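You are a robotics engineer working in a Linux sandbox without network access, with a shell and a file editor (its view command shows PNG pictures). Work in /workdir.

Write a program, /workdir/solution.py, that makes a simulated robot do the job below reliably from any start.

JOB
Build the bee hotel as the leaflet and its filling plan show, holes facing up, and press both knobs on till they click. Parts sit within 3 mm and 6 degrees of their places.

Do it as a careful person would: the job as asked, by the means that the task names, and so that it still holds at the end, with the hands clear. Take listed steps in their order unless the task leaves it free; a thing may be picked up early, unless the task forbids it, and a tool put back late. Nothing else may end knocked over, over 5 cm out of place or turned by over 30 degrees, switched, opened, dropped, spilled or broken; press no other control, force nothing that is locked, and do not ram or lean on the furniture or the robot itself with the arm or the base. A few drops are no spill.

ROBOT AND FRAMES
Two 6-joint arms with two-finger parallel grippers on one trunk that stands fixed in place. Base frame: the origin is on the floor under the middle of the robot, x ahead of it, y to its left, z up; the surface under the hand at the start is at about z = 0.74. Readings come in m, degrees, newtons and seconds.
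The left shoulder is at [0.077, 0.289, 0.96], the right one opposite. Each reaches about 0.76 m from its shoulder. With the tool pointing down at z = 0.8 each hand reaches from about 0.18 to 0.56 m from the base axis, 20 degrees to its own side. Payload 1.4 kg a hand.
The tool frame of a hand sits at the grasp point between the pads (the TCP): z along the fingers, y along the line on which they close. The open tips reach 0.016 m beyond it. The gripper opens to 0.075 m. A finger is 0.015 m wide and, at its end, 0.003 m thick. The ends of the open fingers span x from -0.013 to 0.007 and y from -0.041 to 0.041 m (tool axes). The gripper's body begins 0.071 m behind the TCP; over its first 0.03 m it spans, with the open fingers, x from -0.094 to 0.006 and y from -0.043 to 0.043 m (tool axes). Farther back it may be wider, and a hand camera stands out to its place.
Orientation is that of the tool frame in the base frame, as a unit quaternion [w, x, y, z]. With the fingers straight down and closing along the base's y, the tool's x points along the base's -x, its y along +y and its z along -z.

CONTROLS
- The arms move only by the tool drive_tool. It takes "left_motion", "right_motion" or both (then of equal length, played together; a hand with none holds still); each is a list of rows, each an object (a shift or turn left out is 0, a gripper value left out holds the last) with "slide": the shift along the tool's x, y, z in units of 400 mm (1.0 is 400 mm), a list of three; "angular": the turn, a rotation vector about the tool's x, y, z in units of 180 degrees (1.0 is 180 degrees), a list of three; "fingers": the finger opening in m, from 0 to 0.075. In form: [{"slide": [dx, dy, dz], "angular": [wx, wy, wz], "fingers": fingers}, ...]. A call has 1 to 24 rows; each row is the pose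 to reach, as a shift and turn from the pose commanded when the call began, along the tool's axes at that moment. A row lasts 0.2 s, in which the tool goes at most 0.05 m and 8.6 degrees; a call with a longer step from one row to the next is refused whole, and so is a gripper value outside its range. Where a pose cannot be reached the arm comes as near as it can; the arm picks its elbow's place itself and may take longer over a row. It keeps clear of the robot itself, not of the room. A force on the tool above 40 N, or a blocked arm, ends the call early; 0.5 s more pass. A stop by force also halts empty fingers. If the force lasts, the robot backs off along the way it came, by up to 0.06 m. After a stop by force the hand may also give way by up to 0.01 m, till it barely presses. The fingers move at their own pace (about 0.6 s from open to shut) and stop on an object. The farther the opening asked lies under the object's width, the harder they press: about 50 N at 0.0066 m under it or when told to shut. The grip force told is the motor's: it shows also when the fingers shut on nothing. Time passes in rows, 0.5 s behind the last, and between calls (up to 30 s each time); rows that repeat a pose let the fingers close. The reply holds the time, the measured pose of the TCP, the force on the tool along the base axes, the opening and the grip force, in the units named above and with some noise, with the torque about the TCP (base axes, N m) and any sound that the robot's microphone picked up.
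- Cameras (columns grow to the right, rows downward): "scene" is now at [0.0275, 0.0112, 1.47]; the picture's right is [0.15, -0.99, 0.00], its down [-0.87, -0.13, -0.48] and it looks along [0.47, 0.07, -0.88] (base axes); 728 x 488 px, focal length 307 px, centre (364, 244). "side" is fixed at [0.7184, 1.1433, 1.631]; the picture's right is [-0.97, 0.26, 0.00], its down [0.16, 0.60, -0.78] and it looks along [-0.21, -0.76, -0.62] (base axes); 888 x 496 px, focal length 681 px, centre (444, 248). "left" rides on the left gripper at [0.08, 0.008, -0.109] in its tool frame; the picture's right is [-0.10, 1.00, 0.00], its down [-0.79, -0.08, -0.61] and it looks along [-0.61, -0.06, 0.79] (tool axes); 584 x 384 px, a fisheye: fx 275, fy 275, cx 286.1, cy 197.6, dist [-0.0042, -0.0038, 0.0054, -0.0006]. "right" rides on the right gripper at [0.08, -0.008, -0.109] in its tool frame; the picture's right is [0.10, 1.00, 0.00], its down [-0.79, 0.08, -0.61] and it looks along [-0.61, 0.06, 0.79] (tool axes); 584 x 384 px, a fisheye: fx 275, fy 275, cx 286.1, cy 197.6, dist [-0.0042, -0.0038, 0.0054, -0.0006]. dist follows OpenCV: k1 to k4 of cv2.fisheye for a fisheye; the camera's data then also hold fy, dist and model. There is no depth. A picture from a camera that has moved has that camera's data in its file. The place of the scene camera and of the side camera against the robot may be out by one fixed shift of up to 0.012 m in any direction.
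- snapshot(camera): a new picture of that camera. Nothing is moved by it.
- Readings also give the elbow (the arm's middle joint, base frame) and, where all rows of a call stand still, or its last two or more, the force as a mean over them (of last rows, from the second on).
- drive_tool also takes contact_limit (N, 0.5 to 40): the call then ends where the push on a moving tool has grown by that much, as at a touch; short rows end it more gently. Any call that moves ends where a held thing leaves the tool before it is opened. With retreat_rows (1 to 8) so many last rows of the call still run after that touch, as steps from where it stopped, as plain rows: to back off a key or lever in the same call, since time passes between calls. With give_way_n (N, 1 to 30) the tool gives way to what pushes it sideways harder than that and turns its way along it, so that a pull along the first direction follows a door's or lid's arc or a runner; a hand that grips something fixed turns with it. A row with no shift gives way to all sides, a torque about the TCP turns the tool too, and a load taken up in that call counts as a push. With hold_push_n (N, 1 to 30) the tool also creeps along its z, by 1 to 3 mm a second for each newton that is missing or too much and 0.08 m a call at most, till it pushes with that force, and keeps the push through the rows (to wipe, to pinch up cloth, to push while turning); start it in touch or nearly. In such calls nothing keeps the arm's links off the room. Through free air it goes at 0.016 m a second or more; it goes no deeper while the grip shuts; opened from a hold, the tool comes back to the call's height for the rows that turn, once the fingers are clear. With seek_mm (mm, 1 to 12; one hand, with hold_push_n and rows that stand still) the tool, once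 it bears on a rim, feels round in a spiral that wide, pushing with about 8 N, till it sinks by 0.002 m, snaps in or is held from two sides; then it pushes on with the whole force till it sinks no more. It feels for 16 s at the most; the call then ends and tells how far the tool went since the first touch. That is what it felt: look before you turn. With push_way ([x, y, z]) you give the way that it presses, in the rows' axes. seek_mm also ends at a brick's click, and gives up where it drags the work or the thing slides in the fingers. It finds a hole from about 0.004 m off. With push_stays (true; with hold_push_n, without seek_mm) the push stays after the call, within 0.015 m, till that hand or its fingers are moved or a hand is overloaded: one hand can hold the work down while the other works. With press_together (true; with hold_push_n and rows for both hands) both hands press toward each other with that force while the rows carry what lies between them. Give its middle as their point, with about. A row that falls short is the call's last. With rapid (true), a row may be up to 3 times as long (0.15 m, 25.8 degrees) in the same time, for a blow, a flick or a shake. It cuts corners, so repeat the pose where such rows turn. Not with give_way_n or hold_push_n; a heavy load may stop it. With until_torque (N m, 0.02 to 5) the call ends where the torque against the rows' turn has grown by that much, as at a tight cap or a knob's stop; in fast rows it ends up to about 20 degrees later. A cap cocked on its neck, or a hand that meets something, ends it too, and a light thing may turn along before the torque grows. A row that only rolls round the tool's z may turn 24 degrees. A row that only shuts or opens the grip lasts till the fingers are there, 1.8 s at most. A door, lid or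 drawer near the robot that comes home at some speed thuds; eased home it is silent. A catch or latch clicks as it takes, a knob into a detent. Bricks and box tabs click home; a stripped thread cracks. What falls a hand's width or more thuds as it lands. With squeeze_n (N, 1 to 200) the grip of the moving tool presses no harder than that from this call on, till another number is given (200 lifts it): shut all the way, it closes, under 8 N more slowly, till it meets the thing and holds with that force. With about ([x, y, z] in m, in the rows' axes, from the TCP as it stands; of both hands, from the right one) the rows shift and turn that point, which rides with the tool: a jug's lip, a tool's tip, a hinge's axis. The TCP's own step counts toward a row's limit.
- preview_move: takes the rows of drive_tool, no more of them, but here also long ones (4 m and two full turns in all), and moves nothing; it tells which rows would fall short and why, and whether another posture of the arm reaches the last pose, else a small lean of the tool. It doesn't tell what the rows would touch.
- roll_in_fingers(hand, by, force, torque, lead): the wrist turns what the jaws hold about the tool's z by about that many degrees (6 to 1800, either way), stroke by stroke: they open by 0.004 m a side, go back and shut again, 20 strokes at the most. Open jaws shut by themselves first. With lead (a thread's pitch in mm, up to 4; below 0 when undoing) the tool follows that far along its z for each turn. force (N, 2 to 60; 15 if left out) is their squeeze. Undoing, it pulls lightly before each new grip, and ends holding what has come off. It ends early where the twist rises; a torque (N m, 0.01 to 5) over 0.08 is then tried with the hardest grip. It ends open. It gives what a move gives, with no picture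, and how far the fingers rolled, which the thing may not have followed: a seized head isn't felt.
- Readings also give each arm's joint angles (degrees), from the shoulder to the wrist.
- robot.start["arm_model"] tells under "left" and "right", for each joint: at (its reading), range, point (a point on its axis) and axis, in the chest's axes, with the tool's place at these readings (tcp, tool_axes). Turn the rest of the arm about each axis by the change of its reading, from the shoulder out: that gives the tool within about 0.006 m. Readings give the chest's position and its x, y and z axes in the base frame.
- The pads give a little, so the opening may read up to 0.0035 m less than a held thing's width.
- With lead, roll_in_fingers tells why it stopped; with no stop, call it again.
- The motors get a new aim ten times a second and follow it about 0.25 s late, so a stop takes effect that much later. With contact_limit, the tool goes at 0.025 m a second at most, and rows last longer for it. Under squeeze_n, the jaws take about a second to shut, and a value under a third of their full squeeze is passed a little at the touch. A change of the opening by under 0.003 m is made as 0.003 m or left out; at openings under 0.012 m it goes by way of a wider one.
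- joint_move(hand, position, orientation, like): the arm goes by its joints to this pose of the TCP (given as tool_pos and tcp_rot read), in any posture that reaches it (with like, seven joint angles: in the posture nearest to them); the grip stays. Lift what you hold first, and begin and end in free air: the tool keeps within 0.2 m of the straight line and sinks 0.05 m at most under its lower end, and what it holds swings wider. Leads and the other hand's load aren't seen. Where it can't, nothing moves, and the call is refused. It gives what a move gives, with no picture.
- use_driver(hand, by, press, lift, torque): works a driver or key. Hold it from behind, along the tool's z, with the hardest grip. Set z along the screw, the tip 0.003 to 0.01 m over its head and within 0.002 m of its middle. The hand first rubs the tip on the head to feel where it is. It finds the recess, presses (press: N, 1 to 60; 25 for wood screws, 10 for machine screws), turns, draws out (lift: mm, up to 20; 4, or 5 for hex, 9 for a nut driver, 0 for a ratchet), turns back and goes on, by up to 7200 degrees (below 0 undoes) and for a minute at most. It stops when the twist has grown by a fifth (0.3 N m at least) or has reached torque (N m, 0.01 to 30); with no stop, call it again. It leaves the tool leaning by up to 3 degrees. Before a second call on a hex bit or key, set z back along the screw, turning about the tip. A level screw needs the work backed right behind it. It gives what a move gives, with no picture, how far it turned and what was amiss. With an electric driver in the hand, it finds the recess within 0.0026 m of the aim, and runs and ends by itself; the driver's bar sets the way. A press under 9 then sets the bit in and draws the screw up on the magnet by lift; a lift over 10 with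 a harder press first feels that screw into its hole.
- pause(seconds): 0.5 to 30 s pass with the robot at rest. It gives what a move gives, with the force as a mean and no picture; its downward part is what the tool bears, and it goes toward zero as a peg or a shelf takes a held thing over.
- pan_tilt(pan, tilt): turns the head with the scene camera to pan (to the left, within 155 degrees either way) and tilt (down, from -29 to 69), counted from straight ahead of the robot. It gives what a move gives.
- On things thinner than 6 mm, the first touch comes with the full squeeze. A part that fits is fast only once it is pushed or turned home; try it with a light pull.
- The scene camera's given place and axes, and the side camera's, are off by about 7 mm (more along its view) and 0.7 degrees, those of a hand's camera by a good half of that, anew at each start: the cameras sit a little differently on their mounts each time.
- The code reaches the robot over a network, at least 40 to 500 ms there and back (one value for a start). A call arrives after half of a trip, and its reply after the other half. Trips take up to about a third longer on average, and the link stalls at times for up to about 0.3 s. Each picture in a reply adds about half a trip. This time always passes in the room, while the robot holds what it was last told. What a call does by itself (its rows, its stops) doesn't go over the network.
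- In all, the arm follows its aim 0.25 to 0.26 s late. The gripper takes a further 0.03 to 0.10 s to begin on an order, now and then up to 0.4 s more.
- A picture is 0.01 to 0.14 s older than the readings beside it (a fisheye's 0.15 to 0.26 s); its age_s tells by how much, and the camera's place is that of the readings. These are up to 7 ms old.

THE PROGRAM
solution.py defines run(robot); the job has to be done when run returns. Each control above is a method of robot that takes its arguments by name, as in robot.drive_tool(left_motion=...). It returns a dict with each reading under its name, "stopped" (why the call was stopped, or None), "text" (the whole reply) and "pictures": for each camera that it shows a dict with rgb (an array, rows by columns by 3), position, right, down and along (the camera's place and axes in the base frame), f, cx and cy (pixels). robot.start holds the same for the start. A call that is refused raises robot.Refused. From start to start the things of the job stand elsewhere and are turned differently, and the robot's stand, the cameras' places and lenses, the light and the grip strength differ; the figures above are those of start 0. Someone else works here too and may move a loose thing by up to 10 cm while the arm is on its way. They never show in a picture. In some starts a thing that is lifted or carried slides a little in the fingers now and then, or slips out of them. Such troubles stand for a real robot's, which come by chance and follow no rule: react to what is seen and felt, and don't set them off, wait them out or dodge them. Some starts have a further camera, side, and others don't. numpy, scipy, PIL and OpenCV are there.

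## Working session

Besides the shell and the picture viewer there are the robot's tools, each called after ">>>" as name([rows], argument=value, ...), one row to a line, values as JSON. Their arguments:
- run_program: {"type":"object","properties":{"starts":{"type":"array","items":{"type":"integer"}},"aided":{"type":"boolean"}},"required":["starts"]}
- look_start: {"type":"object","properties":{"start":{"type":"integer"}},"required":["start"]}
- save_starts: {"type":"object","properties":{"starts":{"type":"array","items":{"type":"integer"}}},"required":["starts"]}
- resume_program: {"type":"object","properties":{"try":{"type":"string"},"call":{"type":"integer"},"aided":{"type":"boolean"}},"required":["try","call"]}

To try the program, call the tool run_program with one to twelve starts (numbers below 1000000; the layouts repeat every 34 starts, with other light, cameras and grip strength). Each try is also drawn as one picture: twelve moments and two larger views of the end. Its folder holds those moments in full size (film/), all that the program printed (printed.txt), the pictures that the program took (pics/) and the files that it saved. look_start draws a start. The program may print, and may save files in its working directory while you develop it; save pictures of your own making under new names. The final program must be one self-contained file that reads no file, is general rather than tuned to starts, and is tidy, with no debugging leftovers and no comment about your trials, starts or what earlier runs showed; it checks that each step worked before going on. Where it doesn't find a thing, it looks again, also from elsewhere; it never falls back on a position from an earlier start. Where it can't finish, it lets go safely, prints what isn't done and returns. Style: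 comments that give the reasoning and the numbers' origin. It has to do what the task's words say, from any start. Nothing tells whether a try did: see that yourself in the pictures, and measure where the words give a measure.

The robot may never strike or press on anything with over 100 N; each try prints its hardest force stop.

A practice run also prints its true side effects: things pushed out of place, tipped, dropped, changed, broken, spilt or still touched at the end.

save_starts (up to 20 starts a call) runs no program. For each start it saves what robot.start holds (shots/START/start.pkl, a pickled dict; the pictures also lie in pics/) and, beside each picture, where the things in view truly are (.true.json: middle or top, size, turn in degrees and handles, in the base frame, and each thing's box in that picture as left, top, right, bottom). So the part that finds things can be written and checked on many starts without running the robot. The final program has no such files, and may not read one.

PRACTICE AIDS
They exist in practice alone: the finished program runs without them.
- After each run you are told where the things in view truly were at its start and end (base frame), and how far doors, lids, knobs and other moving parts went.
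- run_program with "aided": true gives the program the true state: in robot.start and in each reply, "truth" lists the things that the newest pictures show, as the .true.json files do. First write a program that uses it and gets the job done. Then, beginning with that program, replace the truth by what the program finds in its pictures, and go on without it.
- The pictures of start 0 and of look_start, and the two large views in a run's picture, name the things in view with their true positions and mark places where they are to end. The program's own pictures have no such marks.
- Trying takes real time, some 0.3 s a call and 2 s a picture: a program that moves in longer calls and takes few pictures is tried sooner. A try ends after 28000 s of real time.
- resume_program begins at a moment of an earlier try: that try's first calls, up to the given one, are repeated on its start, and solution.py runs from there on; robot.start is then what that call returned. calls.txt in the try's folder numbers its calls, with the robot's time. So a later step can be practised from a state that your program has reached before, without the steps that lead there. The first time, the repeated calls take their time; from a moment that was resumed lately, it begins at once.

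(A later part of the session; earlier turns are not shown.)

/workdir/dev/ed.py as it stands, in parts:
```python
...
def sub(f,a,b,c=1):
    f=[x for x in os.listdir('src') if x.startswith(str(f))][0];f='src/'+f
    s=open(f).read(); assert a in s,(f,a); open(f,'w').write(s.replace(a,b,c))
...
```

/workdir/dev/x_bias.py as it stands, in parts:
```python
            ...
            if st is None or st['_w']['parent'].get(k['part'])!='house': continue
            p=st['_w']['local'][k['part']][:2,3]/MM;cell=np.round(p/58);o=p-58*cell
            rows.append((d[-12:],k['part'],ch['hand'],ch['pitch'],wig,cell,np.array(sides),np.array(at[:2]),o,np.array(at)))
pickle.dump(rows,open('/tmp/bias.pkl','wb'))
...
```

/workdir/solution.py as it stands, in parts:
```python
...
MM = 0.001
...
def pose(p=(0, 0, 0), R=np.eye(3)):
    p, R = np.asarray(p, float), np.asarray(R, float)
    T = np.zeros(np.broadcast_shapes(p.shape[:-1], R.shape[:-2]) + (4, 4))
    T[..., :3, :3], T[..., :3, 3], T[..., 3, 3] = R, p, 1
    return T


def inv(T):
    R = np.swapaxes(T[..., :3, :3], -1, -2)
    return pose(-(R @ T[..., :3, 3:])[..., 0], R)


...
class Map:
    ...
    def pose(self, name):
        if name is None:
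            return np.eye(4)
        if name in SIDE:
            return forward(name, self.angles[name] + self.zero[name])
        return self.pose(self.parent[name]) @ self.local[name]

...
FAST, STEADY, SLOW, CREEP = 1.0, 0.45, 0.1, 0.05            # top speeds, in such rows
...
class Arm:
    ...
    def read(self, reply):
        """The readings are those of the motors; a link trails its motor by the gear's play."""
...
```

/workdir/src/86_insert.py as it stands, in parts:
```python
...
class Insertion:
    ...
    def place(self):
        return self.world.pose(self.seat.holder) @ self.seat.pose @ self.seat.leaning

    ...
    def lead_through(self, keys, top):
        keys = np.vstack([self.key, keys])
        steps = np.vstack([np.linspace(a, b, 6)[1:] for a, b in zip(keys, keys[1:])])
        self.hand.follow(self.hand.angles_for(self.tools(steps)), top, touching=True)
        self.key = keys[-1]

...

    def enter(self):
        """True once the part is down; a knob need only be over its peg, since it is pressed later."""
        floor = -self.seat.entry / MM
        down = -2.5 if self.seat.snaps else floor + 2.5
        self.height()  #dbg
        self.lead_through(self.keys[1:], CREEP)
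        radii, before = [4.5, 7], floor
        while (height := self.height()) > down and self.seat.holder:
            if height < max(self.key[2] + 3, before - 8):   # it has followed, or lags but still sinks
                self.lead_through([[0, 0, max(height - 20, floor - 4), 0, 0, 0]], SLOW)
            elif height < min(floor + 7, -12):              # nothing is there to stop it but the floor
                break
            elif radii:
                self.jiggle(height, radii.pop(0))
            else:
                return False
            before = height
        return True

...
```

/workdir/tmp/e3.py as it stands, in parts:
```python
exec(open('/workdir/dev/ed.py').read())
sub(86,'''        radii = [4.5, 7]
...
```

```bash
cd /workdir && sed -i "s|p=st\['_w'\]\['local'\]\[k\['part'\]\]\[:2,3\]/MM|p=put(st['_w']['local'][k['part']],[0,0,0.085])[:2]/MM|" dev/x_bias.py && python3 dev/x_bias.py 19 20 21 22 23 24 25 26 27 28 29 && python3 - <<'EOF'
import pickle,numpy as np
np.set_printoptions(precision=2,suppress=True,linewidth=170)
R=pickle.load(open('/tmp/bias.pkl','rb'))
for kind in ('log','reeds','block','clay'):
  for cell in sorted({tuple(r[5]+0.) for r in R if r[1].startswith(kind)}):
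    Q=[r for r in R if r[1].startswith(kind) and tuple(r[5]+0.)==cell]
    O=np.array([r[8] for r in Q]);S=np.array([r[6] for r in Q]);A=np.array([r[7] for r in Q])
    print(kind,np.array(cell),len(Q),'mean',O.mean(0),'std',O.std(0),'*sides',(O*S).mean(0),(O*S).std(0),'at*s',(A*S).mean(0),(A*S).std(0),'max',np.linalg.norm(O,axis=1).max().round(1))
EOF
```

```text
801
block 282 off*sides [-0.34 -0.28] [0.66 0.61] | at*sides [-0.   -0.28] [0.79 0.83] | corr [np.float64(0.48), np.float64(0.43)] | mean [ 0.31 -0.11] norm pct [0.9 1.5 2.2 2.6]
clay 99 off*sides [-0.77 -0.15] [0.51 0.76] | at*sides [-0.31 -0.9 ] [0.63 0.99] | corr [np.float64(0.62), np.float64(0.69)] | mean [ 0.24 -0.07] norm pct [1.2 1.6 2.1 2.9]
log 178 off*sides [-0.07 -0.53] [0.74 0.9 ] | at*sides [ 0.16 -0.68] [1.02 1.16] | corr [np.float64(0.51), np.float64(0.79)] | mean [-0.27 -0.21] norm pct [1.1 2.  2.6 2.7]
reeds 242 off*sides [-0.13 -0.27] [0.94 1.15] | at*sides [ 0.27 -0.41] [0.99 0.94] | corr [np.float64(0.43), np.float64(0.43)] | mean [0.29 0.1 ] norm pct [ 1.1  1.8  4.7 10.6]
('024_start139', 'reeds 2', np.int64(1), np.float64(14.999999999999998), 0) [0. 1.] [-1 -1] [-1.5  1.1] [  0.6 -10.6]
('024_start159', 'reeds 1', np.int64(1), np.float64(14.999999999999998), 0) [0. 1.] [-1 -1] [-0.2  0.5] [ 1.8 -5.3]
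('019_start107', 'reeds 1', np.int64(1), np.float64(48.0), 0) [1. 0.] [-1 -1] [-1.5 -0.8] [-5.2  0.7]
('026_start148', 'reeds 3', np.int64(1), np.float64(32.0), 0) [-0. -1.] [1 1] [1.  1.4] [-4.  -0.1]
('027_start165', 'reeds 3', np.int64(1), np.float64(32.0), 0) [-0. -1.] [-1  1] [ 1.6 -0.6] [-2.9 -0.6]
('s/023_start4', 'clay', np.int64(0), np.float64(57.0), 0) [-1. -0.] [-1  1] [ 2.5 -0.5] [ 2.9 -0. ]
('s/023_start2', 'log 2', np.int64(1), np.float64(14.999999999999998), 0) [-0.  0.] [ 1 -1] [0.3 2.7] [-0.8  2.6]
('026_start138', 'reeds 2', np.int64(1), np.float64(24.0), 0) [0. 1.] [-1  1] [-0.1 -0.8] [ 2.  -1.8]
('s/028_start3', 'reeds 1', np.int64(1), np.float64(24.0), 0) [ 1. -0.] [-1  1] [-0.1 -1. ] [ 2.  -1.8]
('025_start135', 'log 2', np.int64(1), np.float64(14.999999999999998), 0) [ 0. -0.] [-1  1] [ 1. -2.] [ 0.6 -2.6]
('021_start121', 'block 2', np.int64(1), np.float64(14.999999999999998), 0) [ 1. -1.] [-1 -1] [1.4 2. ] [0.5 2.6]
('/028_start17', 'log 2', np.int64(1), np.float64(14.999999999999998), 0) [-0.  0.] [ 1 -1] [0.6 2.1] [-0.7  2.5]
('s/028_start1', 'reeds 1', np.int64(1), np.float64(57.0), 0) [ 1. -0.] [1 1] [ 1.7 -1.2] [ 2.4 -0.7]
('/022_start11', 'reeds 2', np.int64(1), np.float64(57.0), 0) [ 1. -0.] [1 1] [1.1 1.1] [ 2.5 -0.3]
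('/023_start10', 'reeds 1', np.int64(1), np.float64(24.0), 0) [1. 0.] [ 1 -1] [0.2 2.6] [1.3 2.1]
log [0. 0.] 87 mean [-0.15 -0.03] std [0.72 1.21] *sides [-0.27 -0.56] [0.68 1.07] at*s [-0.13 -0.23] [1.   1.12] max 2.7
log [1. 1.] 91 mean [-0.38 -0.38] std [0.66 0.76] *sides [ 0.12 -0.5 ] [0.75 0.69] at*s [ 0.44 -1.11] [0.96 1.02] max 2.4
reeds [ 0. -1.] 79 mean [0.35 0.09] std [0.94 0.85] *sides [-0.15 -0.13] [0.99 0.84] at*s [-0.22 -0.46] [1.02 0.93] max 4.0
reeds [0. 1.] 80 mean [0.23 0.04] std [0.7  1.64] *sides [-0.15 -0.13] [0.72 1.64] at*s [ 0.36 -0.13] [0.86 0.91] max 10.6
reeds [1. 0.] 83 mean [0.31 0.18] std [1.02 0.85] *sides [-0.1  -0.54] [1.06 0.68] at*s [ 0.65 -0.65] [0.87 0.92] max 5.2
block [-1. -1.] 93 mean [ 0.54 -0.26] std [0.68 0.56] *sides [-0.58 -0.35] [0.65 0.51] at*s [-0.28  0.04] [0.74 0.87] max 2.2
block [-1.  1.] 95 mean [ 0.19 -0.1 ] std [0.74 0.51] *sides [-0.24  0.08] [0.73 0.52] at*s [ 0.23 -0.4 ] [0.78 0.78] max 2.2
block [ 1. -1.] 94 mean [0.2  0.03] std [0.54 0.83] *sides [-0.21 -0.58] [0.54 0.59] at*s [ 0.04 -0.48] [0.74 0.74] max 2.6
clay [-1.  0.] 99 mean [ 0.24 -0.07] std [0.89 0.77] *sides [-0.77 -0.15] [0.51 0.76] at*s [-0.31 -0.9 ] [0.63 0.99] max 2.9
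```

```bash
cd /workdir && sed -i "s|np.array(at)))|np.array(ats)))|" dev/x_bias.py && python3 dev/x_bias.py 19 20 21 22 23 24 25 26 27 28 29 >/dev/null && python3 - <<'EOF'
import pickle,numpy as np
np.set_printoptions(precision=1,suppress=True,linewidth=200)
R=pickle.load(open('/tmp/bias.pkl','rb'))
Q=sorted([r for r in R if not r[1].startswith('reeds')],key=lambda r:-np.linalg.norm(r[8]))[:14]
for r in Q: print(r[0],r[1],r[2],round(r[3]),r[5],r[6],r[8],' '.join(str(a[:3]) for a in r[9]), r[9][-1][3:])
np.set_printoptions(precision=2)
Q=[r for r in R if r[4]==0 and len(r[9])>=4]
import collections
print(collections.Counter(len(r[9]) for r in R))
for n in (4,5):
  Z=[r for r in Q if len(r[9])==n]
  A=np.array([r[9][:,:3] for r in Z]);S=np.array([r[6] for r in Z]);O=np.array([r[8] for r in Z])
  print(n,len(Z))
  for i in range(n): print(i,'z',A[:,i,2].mean().round(1),'mean*s',(A[:,i,:2]*S).mean(0),'std',(A[:,i,:2]*S).std(0),'corr last',[np.corrcoef(A[:,i,j],A[:,-1,j])[0,1].round(2) for j in(0,1)])
EOF
```

```text
s/023_start4 clay 0 57 [-1. -0.] [-1  1] [ 2.9 -0. ] [ 2.2 -4.  70.4] [-0.   3.  37.6] [ 1.7  0.5 16.9] [ 2.5 -0.5  0.4] [-0.1 -0.8  0. ]
s/023_start2 log 2 1 15 [-0.  0.] [ 1 -1] [-0.8  2.6] [-3.8  2.2 70. ] [ 0.8  0.4 38.7] [ 0.5  2.6 19.1] [0.3 2.7 0.2] [ 0.5 -0.4  0.3]
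025_start135 log 2 1 15 [ 0. -0.] [-1  1] [ 0.6 -2.6] [ 3.1 -2.3 69.1] [-0.3 -1.5 39.6] [ 1.3 -1.8 20.6] [ 1.  -2.   2.4] [-0.3 -0.1 -0.2]
021_start121 block 2 1 15 [ 1. -1.] [-1 -1] [0.5 2.6] [ 2.6  2.  72.1] [-0.3  0.3 38.5] [-0.6  1.2 14. ] [ 1.4  2.  -0.6] [ 0.3 -0.2 -0.1]
/028_start17 log 2 1 15 [-0.  0.] [ 1 -1] [-0.7  2.5] [-2.1  2.5 69.7] [ 1.2  1.6 40.5] [ 0.7  2.  21.5] [0.6 2.1 2.3] [ 0.7 -0.1  0.1]
021_start124 log 1 0 24 [1. 1.] [1 1] [-1.6 -1.8] [-2.9 -2.2 69.4] [-0.3 -1.1 39.8] [-0.3 -3.3 21.6] [-0.3 -3.   2.7] [-0.4 -3.   0.6] [-0.4  0.3 -0.2]
024_start159 block 1 1 15 [ 1. -1.] [-1 -1] [0.3 2.4] [ 3.5  2.5 70.5] [-0.6 -0.2 41. ] [-0.1  0.2 24.2] [-0.7 -0.3 19.6] [1.  0.1 1.9] [ 0.2  0.1 -0.1]
021_start105 log 2 1 15 [0. 0.] [ 1 -1] [0.  2.3] [-3.5  3.1 68.4] [ 1.1  1.1 41.5] [ 1.   1.6 24.2] [1.2 1.9 6.1] [ 1.3  1.6 -0.1] [ 0.4 -0.3 -0.2]
021_start104 log 2 1 15 [-0.  0.] [ 1 -1] [-0.8  2.2] [-3.9  3.1 69.7] [ 2.4  0.2 40. ] [ 0.7  1.5 19.6] [0.7 1.7 0.3] [ 0.3 -0.2  0. ]
s/023_start1 log 1 0 15 [1. 1.] [-1  1] [-0.3 -2.3] [ 3.5 -3.6 69.9] [-1.5 -1.  39.9] [-0.8 -1.4 22. ] [-1.  -1.6  4.1] [-0.2 -2.3  1.1] [-0.5  0.2  0.1]
027_start161 log 2 0 15 [-0. -0.] [1 1] [-0.9 -2.1] [-2.7 -3.2 69.6] [ 1.7 -1.6 39.8] [ 1.4 -1.8 22. ] [ 1.2 -1.8  4.3] [ 1.4 -2.  -0.9] [-0.5 -0.2 -0.1]
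024_start149 log 1 0 15 [1. 1.] [-1  1] [-0.4 -2.3] [ 4.2 -2.6 69.6] [-1.5 -0.1 40.1] [-0.7 -1.5 19.1] [-0.2 -2.1  0.9] [-0.6 -0.1  0.1]
s/023_start4 block 2 1 15 [-1.  1.] [-1 -1] [ 2.2 -0.6] [ 4.1  4.8 71.7] [-2.1 -1.7 39.8] [-0.3  0.1 21.3] [0.2 0.3 3.6] [-0.1  0.1  0.6] [0.2 0.  0. ]
024_start146 log 2 1 15 [ 0. -0.] [-1  1] [ 0.9 -2.1] [ 2.3 -1.2 69.1] [ 2.4  0.8 41.3] [ 2.  -1.8 23. ] [ 1.7 -1.7  4.2] [ 1.9 -1.7 -0.9] [-0.3 -0.3 -0. ]
Counter({4: 593, 5: 186, 6: 16, 7: 6})
4 590
0 z 71.1 mean*s [-3.44 -3.39] std [1.08 1.01] corr last [np.float64(-0.23), np.float64(0.31)]
1 z 39.0 mean*s [0.93 0.45] std [0.85 0.91] corr last [np.float64(0.54), np.float64(0.31)]
2 z 19.3 mean*s [ 0.2  -0.25] std [0.88 0.86] corr last [np.float64(0.84), np.float64(0.85)]
3 z 0.7 mean*s [ 0.13 -0.46] std [0.88 0.91] corr last [np.float64(1.0), np.float64(1.0)]
5 174
0 z 69.7 mean*s [-3.1  -3.24] std [1.06 1.04] corr last [np.float64(-0.17), np.float64(0.45)]
1 z 40.5 mean*s [0.79 0.32] std [0.94 0.94] corr last [np.float64(0.58), np.float64(0.29)]
2 z 22.2 mean*s [ 0.03 -0.44] std [0.88 0.89] corr last [np.float64(0.83), np.float64(0.87)]
3 z 4.0 mean*s [ 0.   -0.61] std [0.93 0.98] corr last [np.float64(0.87), np.float64(0.95)]
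4 z 0.2 mean*s [-0.   -0.78] std [0.96 1.08] corr last [np.float64(1.0), np.float64(1.0)]
```

```bash
cd /workdir && cp solution.py dev/final_v1.py.txt && python3 - <<'EOF'
exec(open('dev/ed.py').read())
sub(86,'''    def enter(self):
''','''    def centring(self):
        """A key's x and y that make up for the arm's sideways error.  The cell alone would not do: a
        part's play and that of the dividers round it add up to the whole 3 mm that the task allows."""
        aside = (inv(self.place()) @ self.world.pose(self.part))[:2, 3] / MM
        return np.clip(self.key[:2] - aside * self.sides, -3, 3)

    def enter(self):
''')
sub(86,'''                self.lead_through([[0, 0, max(height - 20, floor - 4), 0, 0, 0]], SLOW)
''','''                x, y = self.centring() if height < -35 else (0, 0)      # by then all notches have meshed
                self.lead_through([[x, y, max(height - 20, floor - 4), 0, 0, 0]], SLOW)
''')
EOF
bash dev/mk.sh && sed -n 138,168p src/86_insert.py
```

```text
        self.lead_through(np.c_[size * np.cos(angle), size * np.sin(angle), np.full(17, height - 4.5),
                                np.zeros((17, 2)), 0.2 * size * np.sin(1.5 * angle)], SLOW)

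    def centring(self):
        """A key's x and y that make up for the arm's sideways error.  The cell alone would not do: a
        part's play and that of the dividers round it add up to the whole 3 mm that the task allows."""
        aside = (inv(self.place()) @ self.world.pose(self.part))[:2, 3] / MM
        return np.clip(self.key[:2] - aside * self.sides, -3, 3)

    def enter(self):
        """True once the part is down; a knob need only be over its peg, since it is pressed later."""
        floor = -self.seat.entry / MM
        down = -2.5 if self.seat.snaps else floor + 2.5
        self.height()  #dbg
        self.lead_through(self.keys[1:], CREEP)
        radii, before = [4.5, 7], floor
        while (height := self.height()) > down and self.seat.holder:
            if height < max(self.key[2] + 3, before - 8):   # it has followed, or lags but still sinks
                x, y = self.centring() if height < -35 else (0, 0)      # by then all notches have meshed
                self.lead_through([[x, y, max(height - 20, floor - 4), 0, 0, 0]], SLOW)
            elif height < min(floor + 7, -12):              # nothing is there to stop it but the floor
                break
            elif radii:
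                self.jiggle(height, radii.pop(0))
            else:
                return False
            before = height
        return True

    def press_home(self):
        """Presses harder and harder; true if the click is heard."""
```

>>> run_program(starts=[189,2,135,121,17,124,105,161,146,4,1,149])

```text
start 189: the program ran to its end; ended at 1649 s after 556 calls; force stops 0; side effects: none; picture: runs/032_start189/film.png
truly, at the start (base frame, m): long divider middle [0.293, -0.367, 0.776], turned -82.0 degrees; short divider middle [0.378, -0.356, 0.776], turned -82.0 degrees; long divider middle [0.335, -0.362, 0.776], turned -82.0 degrees; short divider middle [0.421, -0.35, 0.776], turned -82.0 degrees; drilled block middle [0.309, -0.086, 0.782], turned 159.0 degrees; clay block middle [0.575, 0.156, 0.782], turned 22.0 degrees; drilled block middle [0.59, -0.317, 0.782], turned 80.0 degrees; reed bundle middle [0.354, -0.224, 0.782], turned -71.0 degrees; drilled log middle [0.514, -0.407, 0.783], turned -116.0 degrees; reed bundle middle [0.604, -0.445, 0.782], turned 57.0 degrees; drilled log middle [0.388, 0.396, 0.783], turned 71.0 degrees; reed bundle middle [0.511, -0.266, 0.782], turned -128.0 degrees; drilled block middle [0.688, 0.295, 0.782], turned -4.0 degrees; bird guard middle [0.396, 0.223, 0.754], turned -96.0 degrees; red knob middle [0.536, 0.383, 0.751], turned -5.0 degrees; red knob middle [0.365, 0.506, 0.751], turned 87.0 degrees
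truly, at the end (base frame, m): long divider middle [0.489, -0.05, 0.778], turned 90.0 degrees; short divider middle [0.46, -0.021, 0.778], turned 0.0 degrees; long divider middle [0.431, -0.05, 0.778], turned 90.0 degrees; short divider middle [0.461, -0.079, 0.778], turned 0.0 degrees; drilled block middle [0.518, -0.107, 0.79], turned 180.0 degrees; clay block middle [0.403, -0.05, 0.79], turned -90.0 degrees; drilled block middle [0.402, 0.008, 0.79], turned -180.0 degrees; reed bundle middle [0.519, -0.051, 0.79], turned -52.0 degrees; drilled log middle [0.459, -0.051, 0.79], turned -78.0 degrees; reed bundle middle [0.461, 0.008, 0.79], turned 125.0 degrees; drilled log middle [0.517, 0.009, 0.791], turned -38.0 degrees; reed bundle middle [0.46, -0.108, 0.79], turned -116.0 degrees; drilled block middle [0.403, -0.107, 0.79], turned 0.0 degrees; bird guard middle [0.46, -0.051, 0.859], turned -90.0 degrees; red knob middle [0.46, -0.156, 0.869], turned 63.0 degrees; red knob middle [0.46, 0.056, 0.869], turned 14.0 degrees
clay and drilled blocks: the left arm's move was cut short (stopped in row 7 (left hand): the held thing left the tool)
reed bundles: the right arm's move was cut short (stopped in row 7 (right hand): the held thing left the tool)
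bird guard: guard is not where it was
The bee hotel is built and both knobs have clicked.

start 2: the program ran to its end; ended at 1364 s after 487 calls; force stops 0; side effects: none; picture: runs/032_start2/film.png
truly, at the start (base frame, m): long divider middle [0.204, -0.471, 0.776], turned -90.0 degrees; short divider middle [0.29, -0.471, 0.776], turned -90.0 degrees; long divider middle [0.247, -0.471, 0.776], turned -90.0 degrees; short divider middle [0.333, -0.471, 0.776], turned -90.0 degrees; drilled block middle [0.411, -0.562, 0.782], turned -5.0 degrees; clay block middle [0.442, 0.013, 0.782], turned 5.0 degrees; drilled block middle [0.38, -0.625, 0.782], turned -89.0 degrees; reed bundle middle [0.484, -0.536, 0.782], turned -163.0 degrees; drilled log middle [0.431, -0.316, 0.783], turned -82.0 degrees; reed bundle middle [0.465, -0.409, 0.782], turned 145.0 degrees; drilled log middle [0.353, 0.299, 0.783], turned 34.0 degrees; reed bundle middle [0.527, -0.319, 0.782], turned -144.0 degrees; drilled block middle [0.551, 0.186, 0.782], turned -174.0 degrees; bird guard middle [0.284, 0.128, 0.754], turned -90.0 degrees; red knob middle [0.582, 0.257, 0.751], turned 141.0 degrees; red knob middle [0.223, 0.368, 0.751], turned 53.0 degrees
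truly, at the end (base frame, m): long divider middle [0.389, -0.15, 0.778], turned 90.0 degrees; short divider middle [0.36, -0.122, 0.778], turned 1.0 degrees; long divider middle [0.331, -0.151, 0.778], turned 90.0 degrees; short divider middle [0.36, -0.18, 0.778], turned 1.0 degrees; drilled block middle [0.418, -0.209, 0.79], turned -180.0 degrees; clay block middle [0.303, -0.152, 0.79], turned 1.0 degrees; drilled block middle [0.303, -0.209, 0.79], turned 90.0 degrees; reed bundle middle [0.419, -0.151, 0.79], turned -21.0 degrees; drilled log middle [0.359, -0.15, 0.79], turned -146.0 degrees; reed bundle middle [0.36, -0.093, 0.79], turned -80.0 degrees; drilled log middle [0.418, -0.091, 0.791], turned -97.0 degrees; reed bundle middle [0.36, -0.208, 0.79], turned -155.0 degrees; drilled block middle [0.303, -0.093, 0.79], turned 90.0 degrees; bird guard middle [0.36, -0.15, 0.859], turned -90.0 degrees; red knob middle [0.36, -0.044, 0.869], turned 13.0 degrees; red knob middle [0.36, -0.256, 0.869], turned -54.0 degrees
The bee hotel is built and both knobs have clicked.

start 135: the program ran to its end; ended at 1367 s after 485 calls; force stops 0; side effects: none; picture: runs/032_start135/film.png
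truly, at the start (base frame, m): long divider middle [0.284, -0.315, 0.776], turned -96.0 degrees; short divider middle [0.369, -0.323, 0.776], turned -96.0 degrees; long divider middle [0.327, -0.319, 0.776], turned -96.0 degrees; short divider middle [0.412, -0.327, 0.776], turned -96.0 degrees; drilled block middle [0.497, -0.552, 0.782], turned 57.0 degrees; clay block middle [0.313, 0.008, 0.782], turned 159.0 degrees; drilled block middle [0.315, -0.084, 0.782], turned 36.0 degrees; reed bundle middle [0.642, -0.465, 0.782], turned -108.0 degrees; drilled log middle [0.497, -0.325, 0.783], turned 35.0 degrees; reed bundle middle [0.49, -0.422, 0.782], turned 53.0 degrees; drilled log middle [0.556, 0.286, 0.783], turned -79.0 degrees; reed bundle middle [0.588, -0.579, 0.782], turned -94.0 degrees; drilled block middle [0.564, 0.188, 0.782], turned 69.0 degrees; bird guard middle [0.36, 0.205, 0.754], turned -94.0 degrees; red knob middle [0.543, 0.364, 0.751], turned -6.0 degrees; red knob middle [0.479, 0.408, 0.751], turned -67.0 degrees
truly, at the end (base frame, m): long divider middle [0.488, -0.1, 0.778], turned -90.0 degrees; short divider middle [0.46, -0.072, 0.778], turned -180.0 degrees; long divider middle [0.431, -0.1, 0.778], turned -90.0 degrees; short divider middle [0.46, -0.13, 0.778], turned -180.0 degrees; drilled block middle [0.518, -0.158, 0.79], turned 90.0 degrees; clay block middle [0.403, -0.102, 0.79], turned -90.0 degrees; drilled block middle [0.403, -0.159, 0.79], turned 90.0 degrees; reed bundle middle [0.519, -0.101, 0.79], turned 0.0 degrees; drilled log middle [0.46, -0.101, 0.79], turned 53.0 degrees; reed bundle middle [0.46, -0.042, 0.79], turned -176.0 degrees; drilled log middle [0.516, -0.041, 0.791], turned -140.0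 degrees; reed bundle middle [0.459, -0.158, 0.79], turned -65.0 degrees; drilled block middle [0.402, -0.041, 0.79], turned 0.0 degrees; bird guard middle [0.459, -0.101, 0.859], turned -90.0 degrees; red knob middle [0.46, -0.206, 0.869], turned -31.0 degrees; red knob middle [0.46, 0.006, 0.869], turned 158.0 degrees
The bee hotel is built and both knobs have clicked.

start 121: the program ran to its end; ended at 1397 s after 500 calls; force stops 0; side effects: none; picture: runs/032_start121/film.png
truly, at the start (base frame, m): long divider middle [0.293, -0.367, 0.776], turned -82.0 degrees; short divider middle [0.378, -0.356, 0.776], turned -82.0 degrees; long divider middle [0.335, -0.362, 0.776], turned -82.0 degrees; short divider middle [0.421, -0.35, 0.776], turned -82.0 degrees; drilled block middle [0.309, -0.086, 0.782], turned 159.0 degrees; clay block middle [0.575, 0.156, 0.782], turned 22.0 degrees; drilled block middle [0.59, -0.317, 0.782], turned 80.0 degrees; reed bundle middle [0.354, -0.224, 0.782], turned -71.0 degrees; drilled log middle [0.514, -0.407, 0.783], turned -116.0 degrees; reed bundle middle [0.604, -0.445, 0.782], turned 57.0 degrees; drilled log middle [0.388, 0.396, 0.783], turned 71.0 degrees; reed bundle middle [0.511, -0.266, 0.782], turned -128.0 degrees; drilled block middle [0.688, 0.295, 0.782], turned -4.0 degrees; bird guard middle [0.396, 0.223, 0.754], turned -96.0 degrees; red knob middle [0.536, 0.383, 0.751], turned -5.0 degrees; red knob middle [0.365, 0.506, 0.751], turned 87.0 degrees
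truly, at the end (base frame, m): long divider middle [0.489, -0.05, 0.778], turned 90.0 degrees; short divider middle [0.46, -0.021, 0.778], turned -1.0 degrees; long divider middle [0.431, -0.049, 0.778], turned 90.0 degrees; short divider middle [0.461, -0.078, 0.778], turned 0.0 degrees; drilled block middle [0.517, -0.108, 0.79], turned -180.0 degrees; clay block middle [0.403, -0.049, 0.79], turned -90.0 degrees; drilled block middle [0.402, 0.009, 0.79], turned -180.0 degrees; reed bundle middle [0.46, 0.008, 0.79], turned 53.0 degrees; drilled log middle [0.459, -0.049, 0.79], turned -77.0 degrees; reed bundle middle [0.461, -0.106, 0.79], turned 49.0 degrees; drilled log middle [0.518, 0.009, 0.791], turned -37.0 degrees; reed bundle middle [0.519, -0.05, 0.79], turned -39.0 degrees; drilled block middle [0.403, -0.107, 0.79], turned 0.0 degrees; bird guard middle [0.46, -0.051, 0.859], turned -90.0 degrees; red knob middle [0.46, -0.156, 0.869], turned 94.0 degrees; red knob middle [0.46, 0.056, 0.869], turned -15.0 degrees
The bee hotel is built and both knobs have clicked.

start 17: the program ran to its end; ended at 1370 s after 484 calls; force stops 0; side effects: none; picture: runs/032_start17/film.png
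truly, at the start (base frame, m): long divider middle [0.262, -0.362, 0.776], turned -98.0 degrees; short divider middle [0.347, -0.374, 0.776], turned -98.0 degrees; long divider middle [0.304, -0.368, 0.776], turned -98.0 degrees; short divider middle [0.389, -0.38, 0.776], turned -98.0 degrees; drilled block middle [0.444, -0.508, 0.782], turned -112.0 degrees; clay block middle [0.53, 0.082, 0.782], turned 66.0 degrees; drilled block middle [0.488, -0.363, 0.782], turned -75.0 degrees; reed bundle middle [0.5, -0.441, 0.782], turned -91.0 degrees; drilled log middle [0.463, -0.279, 0.783], turned -81.0 degrees; reed bundle middle [0.545, -0.269, 0.782], turned -11.0 degrees; drilled log middle [0.514, 0.176, 0.783], turned 118.0 degrees; reed bundle middle [0.264, -0.542, 0.782], turned 168.0 degrees; drilled block middle [0.65, 0.243, 0.782], turned -28.0 degrees; bird guard middle [0.356, 0.197, 0.754], turned -102.0 degrees; red knob middle [0.585, 0.433, 0.751], turned -113.0 degrees; red knob middle [0.311, 0.465, 0.751], turned -40.0 degrees
truly, at the end (base frame, m): long divider middle [0.439, -0.1, 0.778], turned 90.0 degrees; short divider middle [0.41, -0.071, 0.778], turned 0.0 degrees; long divider middle [0.381, -0.099, 0.778], turned 90.0 degrees; short divider middle [0.41, -0.128, 0.778], turned 179.0 degrees; drilled block middle [0.469, -0.157, 0.79], turned 0.0 degrees; clay block middle [0.353, -0.099, 0.79], turned 0.0 degrees; drilled block middle [0.353, -0.043, 0.79], turned 90.0 degrees; reed bundle middle [0.467, -0.099, 0.79], turned 43.0 degrees; drilled log middle [0.409, -0.099, 0.79], turned -107.0 degrees; reed bundle middle [0.411, -0.157, 0.79], turned -13.0 degrees; drilled log middle [0.469, -0.04, 0.791], turned 37.0 degrees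; reed bundle middle [0.412, -0.042, 0.79], turned 10.0 degrees; drilled block middle [0.353, -0.156, 0.79], turned -90.0 degrees; bird guard middle [0.41, -0.101, 0.859], turned -90.0 degrees; red knob middle [0.41, -0.206, 0.869], turned -33.0 degrees; red knob middle [0.41, 0.006, 0.869], turned 154.0 degrees
The bee hotel is built and both knobs have clicked.

start 124: the program ran to its end; ended at 1336 s after 468 calls; force stops 0; side effects: none; picture: runs/032_start124/film.png
truly, at the start (base frame, m): long divider middle [0.229, -0.26, 0.776], turned -93.0 degrees; short divider middle [0.315, -0.265, 0.776], turned -93.0 degrees; long divider middle [0.272, -0.263, 0.776], turned -93.0 degrees; short divider middle [0.358, -0.268, 0.776], turned -93.0 degrees; drilled block middle [0.494, -0.149, 0.782], turned -174.0 degrees; clay block middle [0.19, 0.45, 0.782], turned -62.0 degrees; drilled block middle [0.306, -0.119, 0.782], turned -176.0 degrees; reed bundle middle [0.471, -0.364, 0.782], turned 87.0 degrees; drilled log middle [0.412, -0.121, 0.783], turned -102.0 degrees; reed bundle middle [0.39, -0.416, 0.782], turned 45.0 degrees; drilled log middle [0.554, 0.526, 0.783], turned 145.0 degrees; reed bundle middle [0.454, -0.231, 0.782], turned 173.0 degrees; drilled block middle [0.311, 0.497, 0.782], turned -19.0 degrees; bird guard middle [0.377, 0.3, 0.754], turned -163.0 degrees; red knob middle [0.391, 0.476, 0.751], turned -121.0 degrees; red knob middle [0.495, 0.452, 0.751], turned 44.0 degrees
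truly, at the end (base frame, m): long divider middle [0.389, 0.049, 0.778], turned -90.0 degrees; short divider middle [0.36, 0.078, 0.778], turned 179.0 degrees; long divider middle [0.331, 0.05, 0.778], turned 90.0 degrees; short divider middle [0.36, 0.021, 0.778], turned 180.0 degrees; drilled block middle [0.303, 0.107, 0.79], turned -90.0 degrees; clay block middle [0.303, 0.051, 0.79], turned 180.0 degrees; drilled block middle [0.301, -0.009, 0.79], turned -90.0 degrees; reed bundle middle [0.418, 0.049, 0.79], turned -143.0 degrees; drilled log middle [0.358, 0.051, 0.79], turned -99.0 degrees; reed bundle middle [0.361, -0.009, 0.79], turned -177.0 degrees; drilled log middle [0.416, 0.11, 0.791], turned 54.0 degrees; reed bundle middle [0.359, 0.107, 0.79], turned -158.0 degrees; drilled block middle [0.417, -0.009, 0.79], turned -90.0 degrees; bird guard middle [0.36, 0.049, 0.859], turned 90.0 degrees; red knob middle [0.36, -0.056, 0.869], turned 112.0 degrees; red knob middle [0.36, 0.156, 0.869], turned -74.0 degrees
The bee hotel is built and both knobs have clicked.

start 105: the program ran to its end; ended at 1598 s after 533 calls; force stops 0; side effects: none; picture: runs/032_start105/film.png
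truly, at the start (base frame, m): long divider middle [0.291, -0.481, 0.776], turned -63.0 degrees; short divider middle [0.368, -0.443, 0.776], turned -63.0 degrees; long divider middle [0.329, -0.462, 0.776], turned -63.0 degrees; short divider middle [0.406, -0.423, 0.776], turned -63.0 degrees; drilled block middle [0.505, -0.453, 0.782], turned 86.0 degrees; clay block middle [0.545, 0.116, 0.782], turned -106.0 degrees; drilled block middle [0.498, -0.375, 0.782], turned 8.0 degrees; reed bundle middle [0.51, -0.538, 0.782], turned -47.0 degrees; drilled log middle [0.569, -0.446, 0.783], turned -101.0 degrees; reed bundle middle [0.483, -0.622, 0.782], turned 69.0 degrees; drilled log middle [0.668, 0.112, 0.783], turned 1.0 degrees; reed bundle middle [0.259, -0.273, 0.782], turned -92.0 degrees; drilled block middle [0.693, 0.265, 0.782], turned -60.0 degrees; bird guard middle [0.351, 0.149, 0.754], turned 90.0 degrees; red knob middle [0.393, 0.335, 0.751], turned -169.0 degrees; red knob middle [0.305, 0.338, 0.751], turned -59.0 degrees
truly, at the end (base frame, m): long divider middle [0.439, -0.149, 0.778], turned 90.0 degrees; short divider middle [0.41, -0.12, 0.778], turned -1.0 degrees; long divider middle [0.381, -0.149, 0.778], turned 90.0 degrees; short divider middle [0.41, -0.179, 0.778], turned 0.0 degrees; drilled block middle [0.469, -0.209, 0.79], turned 180.0 degrees; clay block middle [0.352, -0.148, 0.79], turned -180.0 degrees; drilled block middle [0.352, -0.091, 0.79], turned 0.0 degrees; reed bundle middle [0.41, -0.092, 0.79], turned 77.0 degrees; drilled log middle [0.41, -0.15, 0.79], turned -61.0 degrees; reed bundle middle [0.469, -0.149, 0.79], turned -147.0 degrees; drilled log middle [0.466, -0.092, 0.791], turned 5.0 degrees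; reed bundle middle [0.411, -0.208, 0.79], turned -175.0 degrees; drilled block middle [0.353, -0.207, 0.79], turned -180.0 degrees; bird guard middle [0.41, -0.149, 0.859], turned 90.0 degrees; red knob middle [0.41, -0.044, 0.869], turned 27.0 degrees; red knob middle [0.41, -0.256, 0.869], turned 159.0 degrees
long dividers: the right arm's move was cut short (stopped in row 7 (right hand): the held thing left the tool)
clay and drilled blocks: block 1 is not where it was
The bee hotel is built and both knobs have clicked.

start 161: the program ran to its end; ended at 1461 s after 459 calls; force stops 0; side effects: none; picture: runs/032_start161/film.png
truly, at the start (base frame, m): long divider middle [0.206, -0.29, 0.776], turned -90.0 degrees; short divider middle [0.292, -0.29, 0.776], turned -90.0 degrees; long divider middle [0.249, -0.29, 0.776], turned -90.0 degrees; short divider middle [0.335, -0.29, 0.776], turned -90.0 degrees; drilled block middle [0.396, -0.339, 0.782], turned 10.0 degrees; clay block middle [0.496, 0.179, 0.782], turned -145.0 degrees; drilled block middle [0.214, -0.045, 0.782], turned 75.0 degrees; reed bundle middle [0.487, -0.298, 0.782], turned -140.0 degrees; drilled log middle [0.217, -0.131, 0.783], turned 147.0 degrees; reed bundle middle [0.422, -0.193, 0.782], turned 97.0 degrees; drilled log middle [0.535, 0.345, 0.783], turned -125.0 degrees; reed bundle middle [0.507, -0.188, 0.782], turned -114.0 degrees; drilled block middle [0.454, 0.293, 0.782], turned 172.0 degrees; bird guard middle [0.285, 0.284, 0.754], turned -70.0 degrees; red knob middle [0.471, 0.391, 0.751], turned -90.0 degrees; red knob middle [0.207, 0.5, 0.751], turned 143.0 degrees
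truly, at the end (base frame, m): long divider middle [0.389, 0.0, 0.778], turned -90.0 degrees; short divider middle [0.36, 0.029, 0.778], turned 180.0 degrees; long divider middle [0.331, 0.0, 0.778], turned -90.0 degrees; short divider middle [0.361, -0.029, 0.778], turned -180.0 degrees; drilled block middle [0.417, -0.059, 0.79], turned 0.0 degrees; clay block middle [0.302, 0.0, 0.79], turned 89.0 degrees; drilled block middle [0.303, -0.059, 0.79], turned 180.0 degrees; reed bundle middle [0.36, 0.057, 0.79], turned 30.0 degrees; drilled log middle [0.359, 0.0, 0.79], turned 138.0 degrees; reed bundle middle [0.36, -0.057, 0.79], turned 108.0 degrees; drilled log middle [0.417, 0.058, 0.791], turned 141.0 degrees; reed bundle middle [0.418, -0.001, 0.79], turned -17.0 degrees; drilled block middle [0.303, 0.058, 0.79], turned 90.0 degrees; bird guard middle [0.36, -0.001, 0.859], turned -90.0 degrees; red knob middle [0.36, 0.106, 0.869], turned -175.0 degrees; red knob middle [0.36, -0.106, 0.869], turned -43.0 degrees
The bee hotel is built and both knobs have clicked.

start 146: the program ran to its end; ended at 1620 s after 535 calls; force stops 0; side effects: none; picture: runs/032_start146/film.png
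truly, at the start (base frame, m): long divider middle [0.319, -0.296, 0.776], turned -81.0 degrees; short divider middle [0.404, -0.282, 0.776], turned -81.0 degrees; long divider middle [0.361, -0.289, 0.776], turned -81.0 degrees; short divider middle [0.446, -0.275, 0.776], turned -81.0 degrees; drilled block middle [0.526, -0.304, 0.782], turned 153.0 degrees; clay block middle [0.63, 0.138, 0.782], turned 40.0 degrees; drilled block middle [0.345, -0.492, 0.782], turned -57.0 degrees; reed bundle middle [0.641, -0.471, 0.782], turned 52.0 degrees; drilled log middle [0.282, -0.09, 0.783], turned 77.0 degrees; reed bundle middle [0.599, -0.387, 0.782], turned -68.0 degrees; drilled log middle [0.292, 0.413, 0.783], turned 160.0 degrees; reed bundle middle [0.615, -0.228, 0.782], turned -177.0 degrees; drilled block middle [0.677, 0.322, 0.782], turned 30.0 degrees; bird guard middle [0.444, 0.235, 0.754], turned -4.0 degrees; red knob middle [0.531, 0.381, 0.751], turned 112.0 degrees; red knob middle [0.455, 0.409, 0.751], turned -34.0 degrees
truly, at the end (base frame, m): long divider middle [0.489, -0.05, 0.778], turned 90.0 degrees; short divider middle [0.461, -0.021, 0.778], turned 0.0 degrees; long divider middle [0.431, -0.049, 0.778], turned 90.0 degrees; short divider middle [0.461, -0.079, 0.778], turned 180.0 degrees; drilled block middle [0.402, -0.109, 0.79], turned -90.0 degrees; clay block middle [0.401, -0.049, 0.79], turned 0.0 degrees; drilled block middle [0.518, -0.108, 0.79], turned 0.0 degrees; reed bundle middle [0.461, -0.108, 0.79], turned 73.0 degrees; drilled log middle [0.459, -0.048, 0.79], turned 19.0 degrees; reed bundle middle [0.459, 0.007, 0.79], turned 24.0 degrees; drilled log middle [0.518, 0.009, 0.791], turned 145.0 degrees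; reed bundle middle [0.519, -0.05, 0.79], turned -98.0 degrees; drilled block middle [0.402, 0.008, 0.79], turned -90.0 degrees; bird guard middle [0.46, -0.051, 0.859], turned -90.0 degrees; red knob middle [0.46, 0.056, 0.869], turned 28.0 degrees; red knob middle [0.46, -0.156, 0.869], turned 38.0 degrees
long dividers: the right arm's move was cut short (stopped in row 9 (right hand): the held thing left the tool)
short dividers: the right arm's move was cut short (stopped in row 17 (right hand): the held thing left the tool)
The bee hotel is built and both knobs have clicked.

start 4: the program ran to its end; ended at 1422 s after 466 calls; force stops 0; side effects: none; picture: runs/032_start4/film.png
truly, at the start (base frame, m): long divider middle [0.278, -0.296, 0.776], turned -104.0 degrees; short divider middle [0.361, -0.317, 0.776], turned -104.0 degrees; long divider middle [0.319, -0.306, 0.776], turned -104.0 degrees; short divider middle [0.403, -0.327, 0.776], turned -104.0 degrees; drilled block middle [0.583, -0.384, 0.782], turned -158.0 degrees; clay block middle [0.497, 0.255, 0.782], turned 110.0 degrees; drilled block middle [0.492, -0.305, 0.782], turned -100.0 degrees; reed bundle middle [0.364, -0.473, 0.782], turned 156.0 degrees; drilled log middle [0.266, -0.024, 0.783], turned -100.0 degrees; reed bundle middle [0.48, -0.159, 0.782], turned -88.0 degrees; drilled log middle [0.376, 0.445, 0.783], turned 113.0 degrees; reed bundle middle [0.575, -0.186, 0.782], turned 84.0 degrees; drilled block middle [0.644, 0.336, 0.782], turned -72.0 degrees; bird guard middle [0.33, 0.255, 0.754], turned -92.0 degrees; red knob middle [0.5, 0.438, 0.751], turned -24.0 degrees; red knob middle [0.242, 0.454, 0.751], turned 160.0 degrees
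truly, at the end (base frame, m): long divider middle [0.439, 0.0, 0.778], turned -90.0 degrees; short divider middle [0.41, 0.028, 0.778], turned 179.0 degrees; long divider middle [0.381, 0.001, 0.778], turned -90.0 degrees; short divider middle [0.41, -0.029, 0.778], turned 179.0 degrees; drilled block middle [0.352, -0.058, 0.79], turned -90.0 degrees; clay block middle [0.352, 0.001, 0.79], turned -1.0 degrees; drilled block middle [0.353, 0.058, 0.79], turned 0.0 degrees; reed bundle middle [0.469, -0.001, 0.79], turned -62.0 degrees; drilled log middle [0.409, 0.0, 0.79], turned -54.0 degrees; reed bundle middle [0.412, -0.058, 0.79], turned 168.0 degrees; drilled log middle [0.468, 0.059, 0.791], turned -1.0 degrees; reed bundle middle [0.41, 0.056, 0.79], turned 72.0 degrees; drilled block middle [0.468, -0.059, 0.79], turned 180.0 degrees; bird guard middle [0.41, -0.001, 0.859], turned -90.0 degrees; red knob middle [0.41, 0.106, 0.869], turned -128.0 degrees; red knob middle [0.41, -0.106, 0.869], turned -12.0 degrees
The bee hotel is built and both knobs have clicked.

start 1: the program ran to its end; ended at 1493 s after 463 calls; force stops 0; side effects: none; picture: runs/032_start1/film.png
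truly, at the start (base frame, m): long divider middle [0.269, -0.308, 0.776], turned -91.0 degrees; short divider middle [0.355, -0.309, 0.776], turned -91.0 degrees; long divider middle [0.312, -0.309, 0.776], turned -91.0 degrees; short divider middle [0.398, -0.31, 0.776], turned -91.0 degrees; drilled block middle [0.459, -0.395, 0.782], turned -94.0 degrees; clay block middle [0.528, 0.144, 0.782], turned -167.0 degrees; drilled block middle [0.284, -0.454, 0.782], turned 148.0 degrees; reed bundle middle [0.379, -0.441, 0.782], turned 81.0 degrees; drilled log middle [0.531, -0.228, 0.783], turned 73.0 degrees; reed bundle middle [0.527, -0.432, 0.782], turned 102.0 degrees; drilled log middle [0.563, 0.343, 0.783], turned -137.0 degrees; reed bundle middle [0.516, -0.302, 0.782], turned -76.0 degrees; drilled block middle [0.38, 0.48, 0.782], turned -143.0 degrees; bird guard middle [0.369, 0.217, 0.754], turned -90.0 degrees; red knob middle [0.51, 0.27, 0.751], turned 100.0 degrees; red knob middle [0.271, 0.4, 0.751], turned 170.0 degrees
truly, at the end (base frame, m): long divider middle [0.439, -0.05, 0.778], turned 90.0 degrees; short divider middle [0.411, -0.02, 0.778], turned 180.0 degrees; long divider middle [0.381, -0.049, 0.778], turned -90.0 degrees; short divider middle [0.41, -0.08, 0.778], turned 179.0 degrees; drilled block middle [0.353, -0.109, 0.79], turned 0.0 degrees; clay block middle [0.353, -0.048, 0.79], turned 90.0 degrees; drilled block middle [0.468, -0.109, 0.79], turned 179.0 degrees; reed bundle middle [0.468, -0.05, 0.79], turned -136.0 degrees; drilled log middle [0.409, -0.05, 0.79], turned 23.0 degrees; reed bundle middle [0.411, -0.108, 0.79], turned 144.0 degrees; drilled log middle [0.469, 0.009, 0.791], turned 131.0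 degrees; reed bundle middle [0.409, 0.009, 0.79], turned -42.0 degrees; drilled block middle [0.353, 0.008, 0.79], turned 90.0 degrees; bird guard middle [0.409, -0.051, 0.859], turned -90.0 degrees; red knob middle [0.41, -0.156, 0.869], turned 40.0 degrees; red knob middle [0.41, 0.056, 0.869], turned -53.0 degrees
The bee hotel is built and both knobs have clicked.

start 149: the program ran to its end; ended at 1464 s after 501 calls; force stops 0; side effects: none; picture: runs/032_start149/film.png
truly, at the start (base frame, m): long divider middle [0.191, -0.205, 0.776], turned -100.0 degrees; short divider middle [0.276, -0.22, 0.776], turned -100.0 degrees; long divider middle [0.234, -0.212, 0.776], turned -100.0 degrees; short divider middle [0.318, -0.228, 0.776], turned -100.0 degrees; drilled block middle [0.4, -0.151, 0.782], turned -1.0 degrees; clay block middle [0.603, 0.304, 0.782], turned 98.0 degrees; drilled block middle [0.49, -0.368, 0.782], turned 42.0 degrees; reed bundle middle [0.527, -0.292, 0.782], turned 90.0 degrees; drilled log middle [0.401, -0.294, 0.783], turned -16.0 degrees; reed bundle middle [0.355, -0.412, 0.782], turned -156.0 degrees; drilled log middle [0.544, 0.439, 0.783], turned -176.0 degrees; reed bundle middle [0.524, -0.206, 0.782], turned 34.0 degrees; drilled block middle [0.43, 0.595, 0.782], turned 7.0 degrees; bird guard middle [0.317, 0.302, 0.754], turned -89.0 degrees; red knob middle [0.243, 0.503, 0.751], turned -116.0 degrees; red knob middle [0.388, 0.472, 0.751], turned 132.0 degrees
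truly, at the end (base frame, m): long divider middle [0.389, 0.05, 0.778], turned -90.0 degrees; short divider middle [0.36, 0.021, 0.778], turned 180.0 degrees; long divider middle [0.331, 0.05, 0.778], turned -90.0 degrees; short divider middle [0.36, 0.079, 0.778], turned 180.0 degrees; drilled block middle [0.302, 0.108, 0.79], turned 90.0 degrees; clay block middle [0.301, 0.05, 0.79], turned -1.0 degrees; drilled block middle [0.301, -0.008, 0.79], turned 0.0 degrees; reed bundle middle [0.36, -0.009, 0.79], turned -150.0 degrees; drilled log middle [0.359, 0.05, 0.79], turned 23.0 degrees; reed bundle middle [0.36, 0.109, 0.79], turned 171.0 degrees; drilled log middle [0.417, 0.106, 0.791], turned 173.0 degrees; reed bundle middle [0.418, 0.05, 0.79], turned 74.0 degrees; drilled block middle [0.417, -0.008, 0.79], turned 0.0 degrees; bird guard middle [0.36, 0.049, 0.859], turned -90.0 degrees; red knob middle [0.36, 0.156, 0.869], turned 134.0 degrees; red knob middle [0.36, -0.056, 0.869], turned -70.0 degrees
short dividers: the right arm's move was cut short (stopped in row 15 (right hand): the held thing left the tool)
The bee hotel is built and both knobs have clicked.
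```

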